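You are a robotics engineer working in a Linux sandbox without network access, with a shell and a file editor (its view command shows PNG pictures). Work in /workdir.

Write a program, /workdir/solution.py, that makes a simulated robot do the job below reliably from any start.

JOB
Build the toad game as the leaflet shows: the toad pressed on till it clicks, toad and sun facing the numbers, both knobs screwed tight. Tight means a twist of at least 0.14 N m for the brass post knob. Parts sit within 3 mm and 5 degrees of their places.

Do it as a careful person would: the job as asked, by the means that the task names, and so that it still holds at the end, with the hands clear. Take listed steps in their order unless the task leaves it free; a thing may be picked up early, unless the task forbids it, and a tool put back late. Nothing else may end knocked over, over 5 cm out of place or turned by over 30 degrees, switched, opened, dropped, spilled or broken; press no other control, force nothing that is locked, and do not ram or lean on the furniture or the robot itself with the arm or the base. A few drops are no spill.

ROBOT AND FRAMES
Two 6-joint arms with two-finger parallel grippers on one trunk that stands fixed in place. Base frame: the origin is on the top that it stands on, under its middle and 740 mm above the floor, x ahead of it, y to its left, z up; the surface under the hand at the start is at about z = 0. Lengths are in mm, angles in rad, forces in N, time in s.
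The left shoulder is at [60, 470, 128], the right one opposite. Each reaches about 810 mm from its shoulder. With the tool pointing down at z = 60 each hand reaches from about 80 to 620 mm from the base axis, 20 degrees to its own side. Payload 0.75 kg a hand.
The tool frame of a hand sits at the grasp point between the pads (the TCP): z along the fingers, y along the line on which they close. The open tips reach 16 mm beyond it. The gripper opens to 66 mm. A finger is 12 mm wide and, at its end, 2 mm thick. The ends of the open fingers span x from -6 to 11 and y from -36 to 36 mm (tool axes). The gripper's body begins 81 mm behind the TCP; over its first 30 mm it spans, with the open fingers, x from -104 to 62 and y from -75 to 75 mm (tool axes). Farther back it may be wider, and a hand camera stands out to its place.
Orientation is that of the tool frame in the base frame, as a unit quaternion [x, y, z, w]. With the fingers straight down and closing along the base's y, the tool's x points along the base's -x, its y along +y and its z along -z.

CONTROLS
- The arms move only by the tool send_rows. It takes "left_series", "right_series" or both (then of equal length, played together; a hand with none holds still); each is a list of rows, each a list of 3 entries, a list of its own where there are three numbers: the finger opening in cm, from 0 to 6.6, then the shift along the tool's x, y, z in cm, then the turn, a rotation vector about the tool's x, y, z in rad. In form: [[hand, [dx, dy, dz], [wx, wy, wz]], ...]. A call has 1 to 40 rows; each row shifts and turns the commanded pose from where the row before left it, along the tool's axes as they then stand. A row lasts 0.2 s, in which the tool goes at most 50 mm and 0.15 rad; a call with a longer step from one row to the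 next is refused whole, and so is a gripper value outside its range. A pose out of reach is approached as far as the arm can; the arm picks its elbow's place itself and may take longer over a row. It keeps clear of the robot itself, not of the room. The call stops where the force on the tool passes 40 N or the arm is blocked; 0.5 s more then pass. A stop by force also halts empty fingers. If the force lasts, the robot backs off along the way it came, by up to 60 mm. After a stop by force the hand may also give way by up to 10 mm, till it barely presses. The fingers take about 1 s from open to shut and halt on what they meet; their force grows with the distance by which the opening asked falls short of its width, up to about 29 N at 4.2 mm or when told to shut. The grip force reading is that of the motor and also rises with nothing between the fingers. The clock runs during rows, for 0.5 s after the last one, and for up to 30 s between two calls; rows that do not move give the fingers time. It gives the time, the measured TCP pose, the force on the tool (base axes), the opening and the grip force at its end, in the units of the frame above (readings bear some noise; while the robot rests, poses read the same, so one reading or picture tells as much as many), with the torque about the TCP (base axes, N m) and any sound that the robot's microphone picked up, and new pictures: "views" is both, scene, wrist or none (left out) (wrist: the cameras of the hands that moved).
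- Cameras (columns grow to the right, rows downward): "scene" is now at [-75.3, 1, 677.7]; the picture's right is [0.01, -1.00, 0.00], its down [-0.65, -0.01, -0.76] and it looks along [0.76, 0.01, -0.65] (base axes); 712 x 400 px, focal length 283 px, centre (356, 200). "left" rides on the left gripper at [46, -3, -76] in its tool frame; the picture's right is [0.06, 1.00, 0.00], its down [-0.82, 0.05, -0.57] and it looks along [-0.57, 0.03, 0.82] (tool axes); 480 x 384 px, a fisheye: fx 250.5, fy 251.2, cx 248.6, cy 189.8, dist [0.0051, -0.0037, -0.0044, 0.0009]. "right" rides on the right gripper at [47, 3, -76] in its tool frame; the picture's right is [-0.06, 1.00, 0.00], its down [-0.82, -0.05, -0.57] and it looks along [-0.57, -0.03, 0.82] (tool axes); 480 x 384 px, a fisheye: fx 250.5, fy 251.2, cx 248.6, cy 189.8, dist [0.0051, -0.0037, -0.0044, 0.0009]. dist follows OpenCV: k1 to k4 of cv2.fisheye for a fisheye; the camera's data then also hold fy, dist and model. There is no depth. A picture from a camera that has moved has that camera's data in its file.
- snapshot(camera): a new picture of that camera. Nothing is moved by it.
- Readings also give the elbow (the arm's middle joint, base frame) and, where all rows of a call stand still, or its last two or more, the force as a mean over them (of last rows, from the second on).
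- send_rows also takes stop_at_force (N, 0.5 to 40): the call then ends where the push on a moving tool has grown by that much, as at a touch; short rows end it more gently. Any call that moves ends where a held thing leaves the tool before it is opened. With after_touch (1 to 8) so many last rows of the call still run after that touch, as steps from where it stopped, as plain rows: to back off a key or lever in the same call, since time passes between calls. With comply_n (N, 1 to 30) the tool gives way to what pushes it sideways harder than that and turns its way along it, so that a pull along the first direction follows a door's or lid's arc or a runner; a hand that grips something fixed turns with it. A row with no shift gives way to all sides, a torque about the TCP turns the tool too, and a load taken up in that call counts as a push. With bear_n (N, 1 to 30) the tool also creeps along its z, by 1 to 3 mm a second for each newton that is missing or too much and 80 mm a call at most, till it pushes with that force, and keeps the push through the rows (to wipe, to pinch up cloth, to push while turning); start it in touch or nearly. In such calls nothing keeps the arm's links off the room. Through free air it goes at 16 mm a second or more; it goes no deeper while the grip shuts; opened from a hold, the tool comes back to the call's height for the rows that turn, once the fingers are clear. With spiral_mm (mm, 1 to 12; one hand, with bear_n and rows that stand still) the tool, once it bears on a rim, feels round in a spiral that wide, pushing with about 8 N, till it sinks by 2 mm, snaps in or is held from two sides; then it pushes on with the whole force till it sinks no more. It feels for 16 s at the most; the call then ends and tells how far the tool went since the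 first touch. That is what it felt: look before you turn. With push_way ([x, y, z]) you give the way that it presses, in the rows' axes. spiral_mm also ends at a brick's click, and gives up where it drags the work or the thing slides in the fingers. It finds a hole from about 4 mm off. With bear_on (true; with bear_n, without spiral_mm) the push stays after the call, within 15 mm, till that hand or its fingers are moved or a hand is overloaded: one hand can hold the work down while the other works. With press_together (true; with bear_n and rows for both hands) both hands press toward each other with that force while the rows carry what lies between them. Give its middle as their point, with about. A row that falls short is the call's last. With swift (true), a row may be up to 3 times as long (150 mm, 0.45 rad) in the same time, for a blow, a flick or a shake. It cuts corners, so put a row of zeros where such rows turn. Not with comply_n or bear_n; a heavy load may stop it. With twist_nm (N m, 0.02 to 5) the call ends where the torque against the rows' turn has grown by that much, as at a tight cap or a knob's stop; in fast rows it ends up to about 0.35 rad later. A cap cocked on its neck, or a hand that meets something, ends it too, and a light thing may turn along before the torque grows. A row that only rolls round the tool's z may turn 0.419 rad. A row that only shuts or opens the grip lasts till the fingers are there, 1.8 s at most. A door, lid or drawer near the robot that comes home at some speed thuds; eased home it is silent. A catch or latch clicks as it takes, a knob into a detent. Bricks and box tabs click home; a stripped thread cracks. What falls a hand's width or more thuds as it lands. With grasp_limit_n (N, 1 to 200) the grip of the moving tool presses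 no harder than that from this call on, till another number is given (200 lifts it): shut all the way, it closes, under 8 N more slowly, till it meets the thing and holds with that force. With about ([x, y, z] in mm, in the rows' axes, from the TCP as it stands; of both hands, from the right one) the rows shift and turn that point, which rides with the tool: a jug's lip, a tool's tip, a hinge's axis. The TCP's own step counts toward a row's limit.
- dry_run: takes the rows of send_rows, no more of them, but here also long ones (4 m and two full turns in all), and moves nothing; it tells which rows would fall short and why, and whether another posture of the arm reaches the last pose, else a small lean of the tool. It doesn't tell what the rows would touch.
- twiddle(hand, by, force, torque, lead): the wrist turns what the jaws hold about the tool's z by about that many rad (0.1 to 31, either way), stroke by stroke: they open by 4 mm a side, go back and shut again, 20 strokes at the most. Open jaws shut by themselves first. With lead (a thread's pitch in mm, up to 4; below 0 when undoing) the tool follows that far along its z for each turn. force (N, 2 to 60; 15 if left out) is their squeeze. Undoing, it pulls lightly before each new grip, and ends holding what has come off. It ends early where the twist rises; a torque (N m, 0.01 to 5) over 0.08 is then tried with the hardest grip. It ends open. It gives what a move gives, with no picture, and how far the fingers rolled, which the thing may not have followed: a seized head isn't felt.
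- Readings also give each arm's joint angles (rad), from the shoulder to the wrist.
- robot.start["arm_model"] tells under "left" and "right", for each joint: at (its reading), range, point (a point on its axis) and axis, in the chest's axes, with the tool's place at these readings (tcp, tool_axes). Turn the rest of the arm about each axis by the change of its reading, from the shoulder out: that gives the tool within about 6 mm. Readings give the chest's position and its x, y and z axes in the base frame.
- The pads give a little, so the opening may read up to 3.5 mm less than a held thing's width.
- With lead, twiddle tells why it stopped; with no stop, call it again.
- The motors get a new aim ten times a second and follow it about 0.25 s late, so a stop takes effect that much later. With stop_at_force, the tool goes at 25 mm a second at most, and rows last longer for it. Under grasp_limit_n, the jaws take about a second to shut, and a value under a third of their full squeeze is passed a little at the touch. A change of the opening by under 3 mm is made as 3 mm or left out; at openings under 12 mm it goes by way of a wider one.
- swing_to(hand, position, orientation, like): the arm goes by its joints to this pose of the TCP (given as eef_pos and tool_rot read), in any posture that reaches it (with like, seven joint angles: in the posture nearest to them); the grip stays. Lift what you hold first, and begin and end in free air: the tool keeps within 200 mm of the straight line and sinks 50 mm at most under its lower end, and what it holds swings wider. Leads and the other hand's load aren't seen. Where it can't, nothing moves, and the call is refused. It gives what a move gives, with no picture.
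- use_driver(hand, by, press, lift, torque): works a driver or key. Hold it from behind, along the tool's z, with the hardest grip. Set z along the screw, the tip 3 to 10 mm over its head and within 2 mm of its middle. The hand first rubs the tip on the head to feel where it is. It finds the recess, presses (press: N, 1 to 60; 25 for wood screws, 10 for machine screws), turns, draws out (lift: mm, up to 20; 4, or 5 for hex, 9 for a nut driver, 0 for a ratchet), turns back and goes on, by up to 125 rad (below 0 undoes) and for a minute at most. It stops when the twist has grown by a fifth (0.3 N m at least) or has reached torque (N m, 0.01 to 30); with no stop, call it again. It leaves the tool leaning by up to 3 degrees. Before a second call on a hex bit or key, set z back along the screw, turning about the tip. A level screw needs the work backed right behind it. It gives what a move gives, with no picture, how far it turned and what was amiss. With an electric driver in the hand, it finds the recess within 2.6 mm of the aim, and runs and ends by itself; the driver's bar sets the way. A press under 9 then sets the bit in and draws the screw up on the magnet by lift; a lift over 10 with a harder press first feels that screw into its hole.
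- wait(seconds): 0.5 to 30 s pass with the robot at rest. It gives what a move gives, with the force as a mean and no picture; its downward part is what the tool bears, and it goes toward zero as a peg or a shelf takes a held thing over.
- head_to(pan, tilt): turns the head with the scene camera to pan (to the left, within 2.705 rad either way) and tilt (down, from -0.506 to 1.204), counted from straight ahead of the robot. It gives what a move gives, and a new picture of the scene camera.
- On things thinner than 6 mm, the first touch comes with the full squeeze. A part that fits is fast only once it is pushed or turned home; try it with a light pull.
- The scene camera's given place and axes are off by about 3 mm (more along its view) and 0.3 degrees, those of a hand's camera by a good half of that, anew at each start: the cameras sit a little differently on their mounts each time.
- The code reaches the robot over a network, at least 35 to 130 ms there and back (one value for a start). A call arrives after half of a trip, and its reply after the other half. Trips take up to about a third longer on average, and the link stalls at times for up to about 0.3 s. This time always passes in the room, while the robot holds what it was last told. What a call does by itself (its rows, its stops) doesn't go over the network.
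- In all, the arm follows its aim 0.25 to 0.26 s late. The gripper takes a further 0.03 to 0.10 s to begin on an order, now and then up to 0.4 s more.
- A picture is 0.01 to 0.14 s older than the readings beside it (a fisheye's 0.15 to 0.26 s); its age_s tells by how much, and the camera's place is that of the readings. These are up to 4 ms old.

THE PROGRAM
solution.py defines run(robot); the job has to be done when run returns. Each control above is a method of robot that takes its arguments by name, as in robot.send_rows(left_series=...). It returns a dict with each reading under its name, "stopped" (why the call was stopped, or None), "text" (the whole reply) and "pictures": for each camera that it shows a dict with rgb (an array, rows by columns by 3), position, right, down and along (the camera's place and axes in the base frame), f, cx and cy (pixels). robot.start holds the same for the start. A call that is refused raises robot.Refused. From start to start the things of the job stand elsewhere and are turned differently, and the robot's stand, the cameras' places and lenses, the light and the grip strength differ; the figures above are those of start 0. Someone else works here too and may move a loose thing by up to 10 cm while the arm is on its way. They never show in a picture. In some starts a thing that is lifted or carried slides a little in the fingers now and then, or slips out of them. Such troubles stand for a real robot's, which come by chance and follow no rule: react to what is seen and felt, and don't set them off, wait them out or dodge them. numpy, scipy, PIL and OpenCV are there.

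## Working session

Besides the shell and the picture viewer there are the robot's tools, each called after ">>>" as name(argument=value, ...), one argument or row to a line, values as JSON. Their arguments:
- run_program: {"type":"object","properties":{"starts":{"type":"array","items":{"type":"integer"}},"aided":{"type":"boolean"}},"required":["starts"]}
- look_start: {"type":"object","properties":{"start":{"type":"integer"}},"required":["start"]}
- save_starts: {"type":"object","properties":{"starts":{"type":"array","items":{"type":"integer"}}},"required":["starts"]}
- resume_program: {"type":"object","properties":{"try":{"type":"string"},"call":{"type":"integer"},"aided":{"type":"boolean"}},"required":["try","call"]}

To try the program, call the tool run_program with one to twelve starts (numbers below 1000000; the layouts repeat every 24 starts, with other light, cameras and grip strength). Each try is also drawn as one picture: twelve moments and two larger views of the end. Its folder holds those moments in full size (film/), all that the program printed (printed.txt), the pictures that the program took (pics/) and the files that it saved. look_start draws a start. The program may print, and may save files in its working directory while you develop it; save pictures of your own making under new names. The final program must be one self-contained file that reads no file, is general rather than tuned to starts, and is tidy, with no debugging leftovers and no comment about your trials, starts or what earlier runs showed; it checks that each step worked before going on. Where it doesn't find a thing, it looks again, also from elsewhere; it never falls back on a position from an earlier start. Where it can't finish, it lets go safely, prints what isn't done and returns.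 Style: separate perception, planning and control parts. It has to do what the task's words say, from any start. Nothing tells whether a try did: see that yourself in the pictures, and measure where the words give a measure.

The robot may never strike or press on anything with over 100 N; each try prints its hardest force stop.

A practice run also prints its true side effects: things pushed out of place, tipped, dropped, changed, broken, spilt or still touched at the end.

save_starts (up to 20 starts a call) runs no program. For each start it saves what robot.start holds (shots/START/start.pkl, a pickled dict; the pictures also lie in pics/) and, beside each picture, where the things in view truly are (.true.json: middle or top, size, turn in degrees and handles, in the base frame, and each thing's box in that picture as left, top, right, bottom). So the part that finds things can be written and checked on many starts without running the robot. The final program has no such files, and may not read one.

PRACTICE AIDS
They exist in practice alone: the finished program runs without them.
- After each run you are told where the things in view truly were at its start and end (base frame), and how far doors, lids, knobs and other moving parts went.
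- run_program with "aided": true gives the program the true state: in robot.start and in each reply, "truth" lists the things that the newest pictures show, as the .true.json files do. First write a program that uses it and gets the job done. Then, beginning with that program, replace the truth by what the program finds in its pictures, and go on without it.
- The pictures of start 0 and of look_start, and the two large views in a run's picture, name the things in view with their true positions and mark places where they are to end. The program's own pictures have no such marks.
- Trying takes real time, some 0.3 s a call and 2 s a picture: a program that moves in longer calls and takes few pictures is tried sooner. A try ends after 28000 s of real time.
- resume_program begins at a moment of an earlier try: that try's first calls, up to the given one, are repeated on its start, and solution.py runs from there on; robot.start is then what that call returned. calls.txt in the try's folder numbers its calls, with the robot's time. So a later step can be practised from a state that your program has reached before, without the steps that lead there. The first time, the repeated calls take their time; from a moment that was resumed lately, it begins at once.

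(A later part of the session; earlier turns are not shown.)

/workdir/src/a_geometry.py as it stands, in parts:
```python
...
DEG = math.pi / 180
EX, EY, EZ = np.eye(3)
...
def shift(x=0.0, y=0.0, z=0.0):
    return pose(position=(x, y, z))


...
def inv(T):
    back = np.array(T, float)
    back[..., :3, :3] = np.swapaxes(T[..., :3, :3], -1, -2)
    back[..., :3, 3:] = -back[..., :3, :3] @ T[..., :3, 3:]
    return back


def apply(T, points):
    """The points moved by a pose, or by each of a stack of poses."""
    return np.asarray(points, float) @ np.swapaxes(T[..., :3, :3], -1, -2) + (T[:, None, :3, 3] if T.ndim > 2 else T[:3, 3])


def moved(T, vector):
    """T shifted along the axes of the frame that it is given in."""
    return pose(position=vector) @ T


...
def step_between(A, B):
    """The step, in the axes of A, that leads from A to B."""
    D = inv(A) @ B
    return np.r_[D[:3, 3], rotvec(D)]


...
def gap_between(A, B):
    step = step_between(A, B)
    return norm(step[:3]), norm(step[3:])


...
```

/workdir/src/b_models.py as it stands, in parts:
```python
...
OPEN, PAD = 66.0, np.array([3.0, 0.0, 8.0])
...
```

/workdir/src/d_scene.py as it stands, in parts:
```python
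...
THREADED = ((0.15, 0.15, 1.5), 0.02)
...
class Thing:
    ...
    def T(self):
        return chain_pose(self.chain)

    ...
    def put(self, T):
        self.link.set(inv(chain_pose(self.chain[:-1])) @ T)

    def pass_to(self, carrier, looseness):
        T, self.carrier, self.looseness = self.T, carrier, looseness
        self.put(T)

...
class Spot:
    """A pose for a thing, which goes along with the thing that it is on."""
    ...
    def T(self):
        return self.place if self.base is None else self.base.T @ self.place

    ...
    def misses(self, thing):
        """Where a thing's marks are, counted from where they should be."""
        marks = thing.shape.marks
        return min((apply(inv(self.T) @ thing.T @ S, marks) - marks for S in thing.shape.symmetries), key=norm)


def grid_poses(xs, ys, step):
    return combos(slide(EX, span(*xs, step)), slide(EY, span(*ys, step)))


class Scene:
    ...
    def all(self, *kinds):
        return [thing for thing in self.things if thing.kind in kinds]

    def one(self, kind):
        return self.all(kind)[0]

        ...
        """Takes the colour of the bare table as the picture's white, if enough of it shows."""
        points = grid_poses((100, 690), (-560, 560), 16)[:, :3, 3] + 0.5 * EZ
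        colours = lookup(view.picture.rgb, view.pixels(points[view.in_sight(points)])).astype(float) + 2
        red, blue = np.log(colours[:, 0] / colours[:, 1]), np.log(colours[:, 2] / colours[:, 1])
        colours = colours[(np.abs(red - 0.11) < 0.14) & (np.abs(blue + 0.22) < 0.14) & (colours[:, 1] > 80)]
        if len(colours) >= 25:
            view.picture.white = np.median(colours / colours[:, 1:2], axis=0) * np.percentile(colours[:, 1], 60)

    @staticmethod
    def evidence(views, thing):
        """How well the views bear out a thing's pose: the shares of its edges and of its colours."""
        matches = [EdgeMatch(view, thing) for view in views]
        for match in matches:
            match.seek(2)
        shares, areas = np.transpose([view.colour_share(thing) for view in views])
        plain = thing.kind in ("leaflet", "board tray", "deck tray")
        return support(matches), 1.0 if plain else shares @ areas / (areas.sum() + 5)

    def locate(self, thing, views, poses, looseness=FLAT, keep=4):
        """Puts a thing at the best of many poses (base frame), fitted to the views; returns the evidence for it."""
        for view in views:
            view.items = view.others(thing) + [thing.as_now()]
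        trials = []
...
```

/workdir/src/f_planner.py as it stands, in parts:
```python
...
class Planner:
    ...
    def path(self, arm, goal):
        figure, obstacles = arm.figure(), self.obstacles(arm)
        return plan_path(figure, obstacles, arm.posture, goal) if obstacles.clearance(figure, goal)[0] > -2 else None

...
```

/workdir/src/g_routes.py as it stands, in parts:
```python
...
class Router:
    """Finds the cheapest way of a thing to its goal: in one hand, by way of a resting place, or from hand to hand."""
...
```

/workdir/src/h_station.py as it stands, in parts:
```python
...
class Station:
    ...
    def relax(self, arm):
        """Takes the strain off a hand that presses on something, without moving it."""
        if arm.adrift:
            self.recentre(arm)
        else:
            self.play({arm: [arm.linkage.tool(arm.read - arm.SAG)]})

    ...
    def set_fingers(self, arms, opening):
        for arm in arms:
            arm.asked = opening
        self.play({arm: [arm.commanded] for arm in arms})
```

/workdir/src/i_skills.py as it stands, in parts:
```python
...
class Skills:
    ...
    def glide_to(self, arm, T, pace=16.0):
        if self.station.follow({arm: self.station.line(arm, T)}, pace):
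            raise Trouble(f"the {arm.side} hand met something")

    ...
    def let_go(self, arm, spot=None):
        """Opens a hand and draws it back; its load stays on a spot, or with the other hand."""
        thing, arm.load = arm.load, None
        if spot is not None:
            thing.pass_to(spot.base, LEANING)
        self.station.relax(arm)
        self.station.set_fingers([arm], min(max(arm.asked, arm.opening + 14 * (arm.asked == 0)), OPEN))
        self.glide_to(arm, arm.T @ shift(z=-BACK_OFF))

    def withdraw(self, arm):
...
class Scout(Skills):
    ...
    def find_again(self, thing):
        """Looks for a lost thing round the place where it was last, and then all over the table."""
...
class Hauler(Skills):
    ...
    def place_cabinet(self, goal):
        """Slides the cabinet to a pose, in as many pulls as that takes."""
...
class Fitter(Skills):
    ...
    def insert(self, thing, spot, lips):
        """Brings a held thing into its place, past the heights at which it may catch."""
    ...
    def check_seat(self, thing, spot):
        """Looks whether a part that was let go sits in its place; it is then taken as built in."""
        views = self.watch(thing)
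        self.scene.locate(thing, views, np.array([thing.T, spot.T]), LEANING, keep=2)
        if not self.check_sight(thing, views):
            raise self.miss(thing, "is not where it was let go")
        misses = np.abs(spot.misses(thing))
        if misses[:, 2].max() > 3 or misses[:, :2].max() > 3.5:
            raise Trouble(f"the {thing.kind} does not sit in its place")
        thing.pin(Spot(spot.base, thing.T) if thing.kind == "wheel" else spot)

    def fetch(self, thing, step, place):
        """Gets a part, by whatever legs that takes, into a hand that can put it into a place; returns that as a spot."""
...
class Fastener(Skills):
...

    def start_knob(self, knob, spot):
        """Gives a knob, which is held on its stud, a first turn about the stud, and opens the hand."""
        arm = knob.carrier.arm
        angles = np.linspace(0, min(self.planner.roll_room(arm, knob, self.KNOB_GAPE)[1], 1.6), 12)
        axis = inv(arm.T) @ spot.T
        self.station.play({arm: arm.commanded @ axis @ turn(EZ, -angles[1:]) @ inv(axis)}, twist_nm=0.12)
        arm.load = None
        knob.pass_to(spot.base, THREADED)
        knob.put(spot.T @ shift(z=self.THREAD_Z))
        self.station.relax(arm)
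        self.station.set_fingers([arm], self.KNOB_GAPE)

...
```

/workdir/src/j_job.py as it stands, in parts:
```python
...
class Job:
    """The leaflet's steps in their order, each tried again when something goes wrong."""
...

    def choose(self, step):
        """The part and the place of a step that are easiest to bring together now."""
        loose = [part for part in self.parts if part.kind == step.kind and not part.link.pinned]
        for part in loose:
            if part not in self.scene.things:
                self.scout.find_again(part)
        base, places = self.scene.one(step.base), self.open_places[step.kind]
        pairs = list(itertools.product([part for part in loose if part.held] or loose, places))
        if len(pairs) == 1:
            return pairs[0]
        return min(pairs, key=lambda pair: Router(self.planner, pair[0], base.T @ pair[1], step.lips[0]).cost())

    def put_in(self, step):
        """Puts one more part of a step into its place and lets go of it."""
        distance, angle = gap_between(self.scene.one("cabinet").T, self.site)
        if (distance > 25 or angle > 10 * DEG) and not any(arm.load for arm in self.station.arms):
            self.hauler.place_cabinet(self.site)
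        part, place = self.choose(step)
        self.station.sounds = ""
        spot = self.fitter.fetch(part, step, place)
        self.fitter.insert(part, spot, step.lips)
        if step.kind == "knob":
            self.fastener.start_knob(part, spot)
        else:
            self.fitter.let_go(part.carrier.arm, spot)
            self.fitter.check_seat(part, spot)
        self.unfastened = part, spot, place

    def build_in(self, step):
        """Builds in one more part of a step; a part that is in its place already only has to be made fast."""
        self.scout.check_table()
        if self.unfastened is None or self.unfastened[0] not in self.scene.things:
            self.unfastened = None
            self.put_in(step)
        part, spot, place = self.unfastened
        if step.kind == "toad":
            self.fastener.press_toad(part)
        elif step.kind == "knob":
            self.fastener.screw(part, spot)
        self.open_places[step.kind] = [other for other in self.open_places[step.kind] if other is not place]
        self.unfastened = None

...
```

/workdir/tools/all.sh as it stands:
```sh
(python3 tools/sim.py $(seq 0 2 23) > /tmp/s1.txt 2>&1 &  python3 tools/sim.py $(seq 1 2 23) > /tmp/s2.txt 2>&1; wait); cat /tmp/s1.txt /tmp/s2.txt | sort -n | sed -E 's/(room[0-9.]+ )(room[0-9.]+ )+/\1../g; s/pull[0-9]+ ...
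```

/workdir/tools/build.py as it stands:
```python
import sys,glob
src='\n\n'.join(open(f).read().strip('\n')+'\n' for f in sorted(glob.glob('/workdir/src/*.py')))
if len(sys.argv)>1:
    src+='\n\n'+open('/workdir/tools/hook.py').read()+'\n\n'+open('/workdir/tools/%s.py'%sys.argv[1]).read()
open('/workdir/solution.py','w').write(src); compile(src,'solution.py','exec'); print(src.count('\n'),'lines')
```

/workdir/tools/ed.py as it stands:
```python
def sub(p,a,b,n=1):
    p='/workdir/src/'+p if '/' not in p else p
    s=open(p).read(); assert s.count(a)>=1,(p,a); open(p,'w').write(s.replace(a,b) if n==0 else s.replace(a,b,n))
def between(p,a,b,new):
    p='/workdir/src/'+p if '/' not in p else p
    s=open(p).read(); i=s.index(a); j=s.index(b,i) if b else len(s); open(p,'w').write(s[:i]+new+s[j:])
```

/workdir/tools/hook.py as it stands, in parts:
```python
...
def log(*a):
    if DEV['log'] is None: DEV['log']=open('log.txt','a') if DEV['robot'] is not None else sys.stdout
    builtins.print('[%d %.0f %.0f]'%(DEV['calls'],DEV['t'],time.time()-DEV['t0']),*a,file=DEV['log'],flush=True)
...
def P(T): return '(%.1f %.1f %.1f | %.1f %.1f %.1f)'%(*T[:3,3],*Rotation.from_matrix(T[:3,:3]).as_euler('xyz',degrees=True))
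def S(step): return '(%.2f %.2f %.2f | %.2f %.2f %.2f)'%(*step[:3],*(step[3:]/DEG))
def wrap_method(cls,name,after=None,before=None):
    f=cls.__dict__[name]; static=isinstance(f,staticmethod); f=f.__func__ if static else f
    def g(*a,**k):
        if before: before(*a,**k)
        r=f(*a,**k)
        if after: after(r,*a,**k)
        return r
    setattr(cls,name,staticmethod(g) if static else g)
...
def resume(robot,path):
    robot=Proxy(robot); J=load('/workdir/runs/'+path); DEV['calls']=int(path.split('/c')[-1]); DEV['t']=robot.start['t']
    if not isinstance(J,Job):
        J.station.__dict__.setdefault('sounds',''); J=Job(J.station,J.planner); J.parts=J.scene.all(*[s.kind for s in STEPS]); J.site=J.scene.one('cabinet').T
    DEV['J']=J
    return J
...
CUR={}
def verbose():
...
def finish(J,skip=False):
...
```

```bash
cd /workdir; cat > /tmp/e4.py <<'EOF'
import sys; sys.path.insert(0,'/workdir/tools')
from ed import *
sub('d_scene.py','''        return min((apply(inv(self.T) @ thing.T @ S, marks) - marks for S in thing.shape.symmetries), key=norm)
''','''        return min((apply(inv(self.T) @ thing.T @ S, marks) - marks for S in thing.shape.symmetries), key=norm)

    def seats(self, thing):
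        """Whether a thing sits here; a knob does so as soon as it stands on its stud."""
        return bool(np.all(np.abs(self.misses(thing)) < ((6, 6, 12) if thing.kind == "knob" else (3.5, 3.5, 3))))
''')
sub('i_skills.py','''        misses = np.abs(spot.misses(thing))
        if misses[:, 2].max() > 3 or misses[:, :2].max() > 3.5:
''','''        if not spot.seats(thing):
''')
sub('i_skills.py','''        station.relax(arm)
        self.glide_to(arm, moved(arm.T, 35 * EZ))
''','''        station.relax(arm)
        station.set_fingers([arm], 40)
        self.glide_to(arm, moved(arm.T, 35 * EZ))
''')
sub('i_skills.py','''        arm.load = None
        knob.pass_to(spot.base, THREADED)
        knob.put(spot.T @ shift(z=self.THREAD_Z))
        self.station.relax(arm)
''','''        arm.load = None
        self.thread(knob, spot, self.THREAD_Z)
        self.station.relax(arm)
''')
sub('i_skills.py','''    def start_knob(self, knob, spot):''','''    @staticmethod
    def thread(knob, spot, height):
        """Takes a knob as standing on its stud, at a height."""
        knob.pass_to(spot.base, THREADED)
        knob.put(spot.T @ shift(z=height))

    def start_knob(self, knob, spot):''')
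between('j_job.py','    def choose(self, step):','    def build_in(self, step):','''    def choose(self, step):
        """The part and the place of a step that are easiest to bring together now."""
        def cost(pair):
            spot = Spot(base, base.T @ pair[1])
            return 0.0 if spot.seats(pair[0]) else Router(self.planner, pair[0], spot.T, step.lips[0]).cost()

        loose = [part for part in self.parts if part.kind == step.kind and not part.link.pinned]
        for part in loose:
            if part not in self.scene.things:
                self.scout.find_again(part)
        base = self.scene.one(step.base)
        pairs = list(itertools.product([part for part in loose if part.held] or loose, self.open_places[step.kind]))
        return min(pairs, key=cost) if len(pairs) > 1 else pairs[0]

    def put_in(self, step):
        """Puts one more part of a step into its place, unless it has dropped in there, and lets go of it."""
        distance, angle = gap_between(self.scene.one("cabinet").T, self.site)
        if (distance > 25 or angle > 10 * DEG) and self.open_places["sun board"] and not any(arm.load for arm in self.station.arms):
            self.hauler.place_cabinet(self.site)
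        part, place = self.choose(step)
        base, self.station.sounds = self.scene.one(step.base), ""
        spot = Spot(base, base.T @ place)
        if part.held or not spot.seats(part):
            spot = self.fitter.fetch(part, step, place)
            self.fitter.insert(part, spot, step.lips)
            if step.kind == "knob":
                self.fastener.start_knob(part, spot)
            else:
                self.fitter.let_go(part.carrier.arm, spot)
        if step.kind == "knob":
            self.fastener.thread(part, spot, spot.misses(part)[0, 2])
        else:
            self.fitter.check_seat(part, spot)
        self.unfastened = part, spot, place

''')
EOF
python3 /tmp/e4.py; cat tools/x_k2.py; cat > tools/x_r.py <<'EOF'
verbose(); Job.ATTEMPTS=4
def _ord(r,s,control,**k):
    for a in s.arms:
        if a.load is not None and CUR.get('trace'): log('   ',control,np.round(a.T[:3,3],2),np.round(a.read*1e3,1))
wrap_method(Station,'order',_ord)
wrap_method(Station,'look',lambda r,s,arm=None:arm is not None and arm.load is not None and CUR.get('trace') and log('    pic',np.round(arm.T[:3,3],2),np.round(arm.read*1e3,1)))
wrap_method(Fitter,'insert',before=lambda *a:CUR.update(trace=1),after=lambda *a:CUR.update(trace=0))
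wrap_method(Fitter,'watch',lambda r,s,th,*a:th.held and log('    fit',np.round(th.carrier.arm.T[:3,3],2),'grip',S(step_between(shift(*PAD),th.carrier.link.T)),'cab',P(s.scene.one('cabinet').T)))
@guarded
def run(robot): finish(resume(robot,'037_start97/c774'),True)
EOF
python3 tools/build.py x_r; sed -n '774p;775p' runs/037_start97/calls.txt;  (nohup nice bash tools/all.sh > /tmp/all.txt 2>&1 &)
```

```text
verbose(); Job.ATTEMPTS=3
@guarded
def run(robot):
    J=resume(robot,'026_start0/c758'); sc=J.scene; pin_all(sc)
    for k in sc.all('knob'): k.put(flat(*k.T[:2,3],0)); sc.set_down(k)
    for s in STEPS[:7]: J.open_places[s.kind]=[]
    finish(J,True)
2795 lines
774 1065.4 s snapshot
775 1067.2 s snapshot
```

```bash
cd /workdir; cat /tmp/all.txt 2>/dev/null | tail -40; ls runs | tail; wc -l src/*.py; ps aux | grep -E "python|all.sh" | head; cat tools/x_r.py
```

```text
029_start0
030_start0
031_start0
032_start0
033_start0
034_start0
035_start0
036_start0
037_start115
037_start97
   300 src/a_geometry.py
   205 src/b_models.py
   365 src/c_vision.py
   310 src/d_scene.py
   149 src/e_kinematics.py
   215 src/f_planner.py
   243 src/g_routes.py
   256 src/h_station.py
   446 src/i_skills.py
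   122 src/j_job.py
  2611 total
agent     1645  0.0  0.1   5260  4248 ?        SN   01:41   0:00 bash tools/all.sh
agent     1651  0.0  0.0   5260  2116 ?        SN   01:41   0:00 bash tools/all.sh
agent     1678  0.0  0.0   4324  2620 ?        S    01:47   0:00 grep -E python|all.sh
verbose(); Job.ATTEMPTS=4
def _ord(r,s,control,**k):
    for a in s.arms:
        if a.load is not None and CUR.get('trace'): log('   ',control,np.round(a.T[:3,3],2),np.round(a.read*1e3,1))
wrap_method(Station,'order',_ord)
wrap_method(Station,'look',lambda r,s,arm=None:arm is not None and arm.load is not None and CUR.get('trace') and log('    pic',np.round(arm.T[:3,3],2),np.round(arm.read*1e3,1)))
wrap_method(Fitter,'insert',before=lambda *a:CUR.update(trace=1),after=lambda *a:CUR.update(trace=0))
wrap_method(Fitter,'watch',lambda r,s,th,*a:th.held and log('    fit',np.round(th.carrier.arm.T[:3,3],2),'grip',S(step_between(shift(*PAD),th.carrier.link.T)),'cab',P(s.scene.one('cabinet').T)))
@guarded
def run(robot): finish(resume(robot,'037_start97/c774'),True)
```

```bash
cd /workdir; cat src/h_station.py src/j_job.py
```

```text
# =============================================================================
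# CONTROL: the arms and cameras
# =============================================================================
class Arm:
    """One arm: its readings, what is believed of its true pose, and what it holds.

    The true pose follows from the read joint angles, their constant errors, and a drift that holds
    near the posture in which it was last seen. Postures are true joint angles.
    """
    SAG = 1e-3 * np.array([0, 19, 8, 0, 1, 0])
    FRICTION = 1e-3 * np.array([3.0, 13, 9, 4.2, 4.5, 3.5])
    DRIFT_MM, DRIFT_DEG, DRIFT_REACH, DRIFT_SHARED = 2.0, 0.5, 350.0, 45.0

    def __init__(self, side, start):
        self.side = side
        self.linkage = Linkage(np.add(start["chest position"], start["arm_model"][side]["point"][1]))
        self.errors = [Link(np.eye(4)) for _ in JOINT_AXES]
        self.picture, self.commanded, self.adrift = Picture(start["pictures"][side]), self.reported(start), True
        self.nominal_mount = inv(self.commanded) @ self.picture.reported
        self.mount, self.drift = Link(self.nominal_mount), Link(np.eye(4))
        self.lags = np.array([self.SAG + self.FRICTION, self.SAG - self.FRICTION])
        self.read, self.drift_origin, self.anchor = np.zeros(6), np.zeros(6), (np.zeros(6), np.eye(4))
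        self.asked, self.load, self._blinds = OPEN, None, {}
        self.note(start)

    def reported(self, reply):
        return pose(Rotation.from_quat(reply[self.side + "_tool_rot"]).as_matrix(), reply[self.side + "_eef_pos"])

    def note(self, reply):
        self.opening, self.force = reply[self.side + "_grip_width"], np.array(reply[self.side + "_force"])
        self.twist = -self.reported(reply)[:3, 2] @ reply[self.side + "_ft_torque"]
        self.note_pose(self.reported(reply))

    def note_pose(self, T):
        read = self.linkage.joints(T, limited=False)
        if joint_distance(read, self.read) < 0.15:
            return
        drift, self.read = self.drift_at(read + self.offsets), read
        if joint_distance(self.posture, self.drift_origin) > self.DRIFT_SHARED:
            self.drift, self.drift_origin = Link(drift), self.posture
        joints = [Link(length @ turn(axis, angle)) for length, axis, angle in zip(self.linkage.lengths, JOINT_AXES, self.linkage.signs * read)]
        self.chain = [*itertools.chain(*zip(joints, self.errors)), Link(shift(z=HAND)), self.drift]

    @property
    def offsets(self):
        return self.linkage.signs * [rotvec(link.T) @ axis for link, axis in zip(self.errors, JOINT_AXES)]

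    @property
    def posture(self):
        return self.read + self.offsets

    @property
    def T(self):
        return chain_pose(self.chain)

    def _kept(self, posture):
        return math.exp(-(joint_distance(posture, self.anchor[0]) / self.DRIFT_REACH) ** 2)

    def drift_at(self, posture):
        if self.drift.covariance.any():
            self.anchor = (self.posture, self.drift.T)
        return blend(np.eye(4), self.anchor[1], self._kept(posture))

    @property
    def free(self):
        doubt = math.sqrt(1 - 0.85 * self._kept(self.posture) ** 2) if not self.drift.covariance.any() else 1.0
        return {self.drift: (self.DRIFT_MM * doubt, self.DRIFT_DEG * doubt)}

    def posture_for(self, T):
        """The posture that brings the tool truly to a pose."""
        rough = self.linkage.joints(T, limited=False)
        return self.linkage.joints(T @ inv(self.drift_at(rough)), limited=False)

    def figure(self, without=()):
        opening = max(self.opening, self.asked)
        if self.load is None or self.load in without:
            return Figure(self.linkage, opening)
        return Figure(self.linkage, opening, self.load.shape, self.load.in_hand)

    def items(self):
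        hand = hand_shape(2 * round(self.opening / 2))
        return [Item(UPPER_ARM_SHAPE, self.chain[:4]), Item(FOREARM_SHAPE, self.chain[:6]), Item(hand, self.chain)]

    def blind(self):
        """Where the fingers stand in the picture of the hand's camera."""
        key = round(self.opening)
        if key not in self._blinds:
            fingers = Item(Shape(finger_solids(key), 8.0), [])
            depth = View(self.picture, [self.mount]).depth_map([fingers], step=2)
            self._blinds[key] = cv2.dilate(np.isfinite(depth).astype(np.uint8), np.ones((9, 9), np.uint8))
        return self._blinds[key]

    def commands(self, postures):
        """The poses to command so that the joints, which lag by their friction, pass through these postures."""
        lag = self.read - self.linkage.joints(self.commanded, limited=False)
        rest, self.ways, course = self.read, np.zeros(6), []
        for goal in postures - self.offsets:
            moving = np.abs(goal - rest) * JOINT_WEIGHT > 0.15
            self.ways = np.where(moving, np.sign(goal - rest), self.ways)
            lag = np.where(moving, np.where(goal > rest, self.lags[1], self.lags[0]), lag)
            rest = np.where(moving, goal, rest)
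            course.append(rest - lag)
        return self.linkage.tool(np.array(course))

    def learn(self, goal):
        """Corrects the joints' lags by how far a free move has missed its goal."""
        miss = np.clip(self.posture - goal, -0.012, 0.012)
        self.lags += 0.5 * miss * np.array([self.ways < 0, self.ways > 0])


def eased(effort):
    """The shares of a move that are done after each row, for a move that would take so many rows at full pace."""
    count = max(1, math.floor(effort))
    while True:
        k = np.arange(count)
        speeds = np.minimum(1, np.minimum(k + 1, count - k) / 3)
        if speeds.sum() >= effort:
            return np.cumsum(speeds) / speeds.sum()
        count += 1


class Station:
    """The robot: it plays motions and takes views."""
    MM_PER_RAD, CALM_S = 290.0, 0.5

    def __init__(self, robot, scene):
        self.robot, self.scene = robot, scene
        self.arms = [Arm(side, robot.start) for side in ("left", "right")]
        self.head, self.whites, self.swaying, self.sounds = Link(np.eye(4)), {}, False, ""

    def order(self, control, **arguments):
        """Calls a control of the robot and notes its readings."""
        try:
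            reply = getattr(self.robot, control)(**arguments)
        except self.robot.Refused as refusal:
            raise Trouble(f"the robot refused {control}: {refusal}") from None
        self.swaying = True
        self.sounds += "".join(line for line in reply["text"].splitlines() if line.startswith("heard"))
        for arm in self.arms:
            arm.note(reply)
        return reply

    def check_loads(self):
        """Notices when the fingers have lost what they held."""
        for arm in self.arms:
            thing = arm.load
            if thing is not None and thing.held and thing.carrier.arm is arm and arm.opening < 0.4 * thing.carrier.width:
                self.scene.forget(thing)
                arm.load = None
                raise Trouble(f"the {thing.kind} slipped out of the {arm.side} hand")

    def look(self, arm=None):
        """A view through a hand's camera, or through the scene camera."""
        camera = "scene" if arm is None else arm.side
        if self.swaying or any(other.load for other in self.arms):
            self.order("wait", seconds=self.CALM_S)
            self.swaying = False
            self.check_loads()
        picture = Picture(self.robot.snapshot(camera=camera)["pictures"][camera])
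        if arm is not None:
            arm.note_pose(picture.reported @ inv(arm.nominal_mount))
        items = [thing.as_now() for thing in self.scene.things]
        items += [item for other in self.arms if other is not arm for item in other.items()]
        if arm is None:
            view = View(picture, [Link(picture.reported), Link(self.head.T)], items)
            view.free = {view.chain[1]: (1.0, 0.1)}
        else:
            view = View(picture, arm.chain + [arm.mount], items, arm.blind(), arm.free)
        picture.white = self.whites.get(camera, picture.white)
        self.scene.balance(view)
        self.whites[camera] = picture.white
        return view

    def play(self, courses, **options):
        """Commands the arms through poses, one a row if they are near enough; returns why they stopped short, if they did."""
        def steps(arm, poses):
            return np.round([step_between(A, B) for A, B in zip([arm.commanded, *poses], poses)], 9)

        def rows_needed(step):
            return int(max(norm(step[:3]) / 49, norm(step[3:]) / (0.147 if step[:5].any() else 0.415))) + 1

        counts = np.max([[rows_needed(step) for step in steps(arm, course)] for arm, course in courses.items()], axis=0)
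        series = {arm: steps(arm, [blend(A, B, (k + 1) / count) for A, B, count in zip([arm.commanded, *course], course, counts)
                                   for k in range(count)]) for arm, course in courses.items()}
        for first in range(0, counts.sum(), 40):
            rows = {arm.side + "_series": [[arm.asked / 10, (step[:3] / 10).tolist(), step[3:].tolist()] for step in rows[first:first + 40]]
                    for arm, rows in series.items()}
            reply = self.order("send_rows", **rows, **options)
            if reply["stopped"]:
                break
        for arm, course in courses.items():
            arm.commanded, arm.adrift = (arm.reported(reply), True) if reply["stopped"] else (course[-1], arm.adrift)
        self.check_loads()
        return reply["stopped"]

    def roll(self, arm, angle, pace, **options):
        """Turns a hand about its own axis, at a pace in rad a row; returns why it stopped short, if it did."""
        angles = np.linspace(0, angle, math.ceil(abs(angle) / pace) + 1)[1:]
        return self.play({arm: arm.commanded @ turn(EZ, angles)}, **options)

    def recentre(self, arm):
        """Makes the commanded pose known again; the hand has to be in free air."""
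        goal = arm.read - arm.SAG
        T = arm.linkage.tool(goal)
        arm.adrift = False
        self.order("swing_to", hand=arm.side, position=T[:3, 3].tolist(), like=np.insert(goal, 2, 0).tolist(),
                   orientation=Rotation.from_matrix(T[:3, :3]).as_quat().tolist())
        arm.commanded = T

    def follow(self, paths, pace=32.0, free=True, **options):
        """Moves the arms along closely spaced postures, at a pace in mm a row; returns why they stopped short."""
        efforts = []
        for arm, path in paths.items():
            tools = arm.linkage.tool(path)
            angles = Rotation.from_matrix((inv(tools[:-1]) @ tools[1:])[:, :3, :3]).magnitude()
            efforts += [np.linalg.norm(np.diff(tools[:, :3, 3], axis=0), axis=1), angles * self.MM_PER_RAD]
        marks = np.r_[0, np.cumsum(np.max(efforts, axis=0) + 1e-6)] / pace
        times = eased(marks[-1]) * marks[-1]
        courses = {arm: arm.commands(np.array([np.interp(times, marks, joint) for joint in path.T]).T) for arm, path in paths.items()}
        stopped = self.play(courses, **options)
        for arm, path in paths.items() if free and not stopped else ():
            arm.learn(path[-1])
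        return stopped

    def line(self, arm, T):
        """Postures along which the tool goes straight from where it is to a pose."""
        distance, angle = gap_between(arm.T, T)
        start, goal = arm.linkage.tool(arm.posture), arm.linkage.tool(arm.posture_for(T))
        shares = np.linspace(0, 1, 2 + int(max(distance, angle * self.MM_PER_RAD) / 5))
        return arm.linkage.joints(np.array([blend(start, goal, share) for share in shares]), limited=False)

    def settle(self, arm, T, point=PAD, tolerance=0.5, tries=4):
        """Brings the tool straight to a pose, and corrects till a point of it is there; returns by how much it misses."""
        for attempt in range(tries + 1):
            miss = max(norm(apply(arm.T, point) - apply(T, point)), 60 * gap_between(arm.T, T)[1])
            if miss < tolerance or attempt == tries:
                return miss
            if self.follow({arm: self.line(arm, T)}, pace=16.0):
                raise Trouble(f"the {arm.side} hand met something")

    def relax(self, arm):
        """Takes the strain off a hand that presses on something, without moving it."""
        if arm.adrift:
            self.recentre(arm)
        else:
            self.play({arm: [arm.linkage.tool(arm.read - arm.SAG)]})

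    def bear(self, arm, force, rows=10, **options):
        """Pushes straight down with a force."""
        self.play({arm: [arm.commanded] * rows}, bear_n=force, push_way=(-arm.T[2, :3]).tolist(), **options)
        arm.adrift = True

    def set_fingers(self, arms, opening):
        for arm in arms:
            arm.asked = opening
        self.play({arm: [arm.commanded] for arm in arms})
# =============================================================================
# THE JOB
# =============================================================================
class Job:
    """The leaflet's steps in their order, each tried again when something goes wrong."""
    ATTEMPTS = 8

    def __init__(self, station, planner):
        self.scene, self.station, self.planner = station.scene, station, planner
        self.scout, self.hauler, self.fitter, self.fastener = (skills(station, planner) for skills in (Scout, Hauler, Fitter, Fastener))
        self.parts, self.site, self.unfastened = [], None, None
        self.open_places = {step.kind: list(step.places) for step in STEPS}

    def persist(self, action, *arguments):
        """Tries an action till it works; after each trouble the hands are taken clear first."""
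        for attempt in range(self.ATTEMPTS):
            try:
                for arm in sorted(self.station.arms, key=lambda arm: arm.load is not None) if attempt else ():
                    self.fitter.withdraw(arm)
                return action(*arguments)
            except Trouble as trouble:
                print(f"Trouble: {trouble}.")
        raise Trouble("there were too many troubles with one step")

    def survey(self):
        self.parts = self.scout.survey()
        self.site = self.planner.work_site()

    def set_cabinet(self):
        self.scout.check_table()
        self.hauler.place_cabinet(self.site)

    def choose(self, step):
        """The part and the place of a step that are easiest to bring together now."""
        def cost(pair):
            spot = Spot(base, base.T @ pair[1])
            return 0.0 if spot.seats(pair[0]) else Router(self.planner, pair[0], spot.T, step.lips[0]).cost()

        loose = [part for part in self.parts if part.kind == step.kind and not part.link.pinned]
        for part in loose:
            if part not in self.scene.things:
                self.scout.find_again(part)
        base = self.scene.one(step.base)
        pairs = list(itertools.product([part for part in loose if part.held] or loose, self.open_places[step.kind]))
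        return min(pairs, key=cost) if len(pairs) > 1 else pairs[0]

    def put_in(self, step):
        """Puts one more part of a step into its place, unless it has dropped in there, and lets go of it."""
        distance, angle = gap_between(self.scene.one("cabinet").T, self.site)
        if (distance > 25 or angle > 10 * DEG) and self.open_places["sun board"] and not any(arm.load for arm in self.station.arms):
            self.hauler.place_cabinet(self.site)
        part, place = self.choose(step)
        base, self.station.sounds = self.scene.one(step.base), ""
        spot = Spot(base, base.T @ place)
        if part.held or not spot.seats(part):
            spot = self.fitter.fetch(part, step, place)
            self.fitter.insert(part, spot, step.lips)
            if step.kind == "knob":
                self.fastener.start_knob(part, spot)
            else:
                self.fitter.let_go(part.carrier.arm, spot)
        if step.kind == "knob":
            self.fastener.thread(part, spot, spot.misses(part)[0, 2])
        else:
            self.fitter.check_seat(part, spot)
        self.unfastened = part, spot, place

    def build_in(self, step):
        """Builds in one more part of a step; a part that is in its place already only has to be made fast."""
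        self.scout.check_table()
        if self.unfastened is None or self.unfastened[0] not in self.scene.things:
            self.unfastened = None
            self.put_in(step)
        part, spot, place = self.unfastened
        if step.kind == "toad":
            self.fastener.press_toad(part)
        elif step.kind == "knob":
            self.fastener.screw(part, spot)
        self.open_places[step.kind] = [other for other in self.open_places[step.kind] if other is not place]
        self.unfastened = None

    def ferry(self, knob):
        """Takes a knob over the bare deck to the left arm's side, for later the boards stand in the way."""
        self.scout.check_table()
        if knob not in self.scene.things:
            self.scout.find_again(knob)
        self.fitter.fetch(knob, STEPS[-1], STEPS[-1].places[0])
        self.fitter.rest(knob, self.planner.free_spot(knob.carrier.arm))

    def take_step(self, step):
        if step.kind == "toad":
            knobs, shoulder = [part for part in self.parts if part.kind == "knob"], self.station.arms[1].linkage.shoulder
            self.persist(self.ferry, max(knobs, key=lambda knob: norm(knob.middle - shoulder)))
        while self.open_places[step.kind]:
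            self.persist(self.build_in, step)

    def build(self):
        self.persist(self.survey)
        self.persist(self.set_cabinet)
        for step in STEPS:
            self.take_step(step)

    def clear_hands(self):
        """Sets down what is held, and takes both arms aside."""
        for arm in self.station.arms:
            self.fitter.withdraw(arm)
            if arm.load is not None:
                self.fitter.rest(arm.load, self.planner.free_spot(arm))
        for arm in self.station.arms:
            self.fitter.park(arm)


def run(robot):
    station = Station(robot, Scene())
    job = Job(station, Planner(station.scene, station.arms))
    for action in (job.build, functools.partial(job.persist, job.clear_hands)):
        try:
            action()
        except Trouble as trouble:
            print(f"Stopped: {trouble}.")
    undone = [f"{len(places)} x {kind}" for kind, places in job.open_places.items() if places]
    print("Not done: " + ", ".join(undone) + "." if undone else "The toad game is built.")
```

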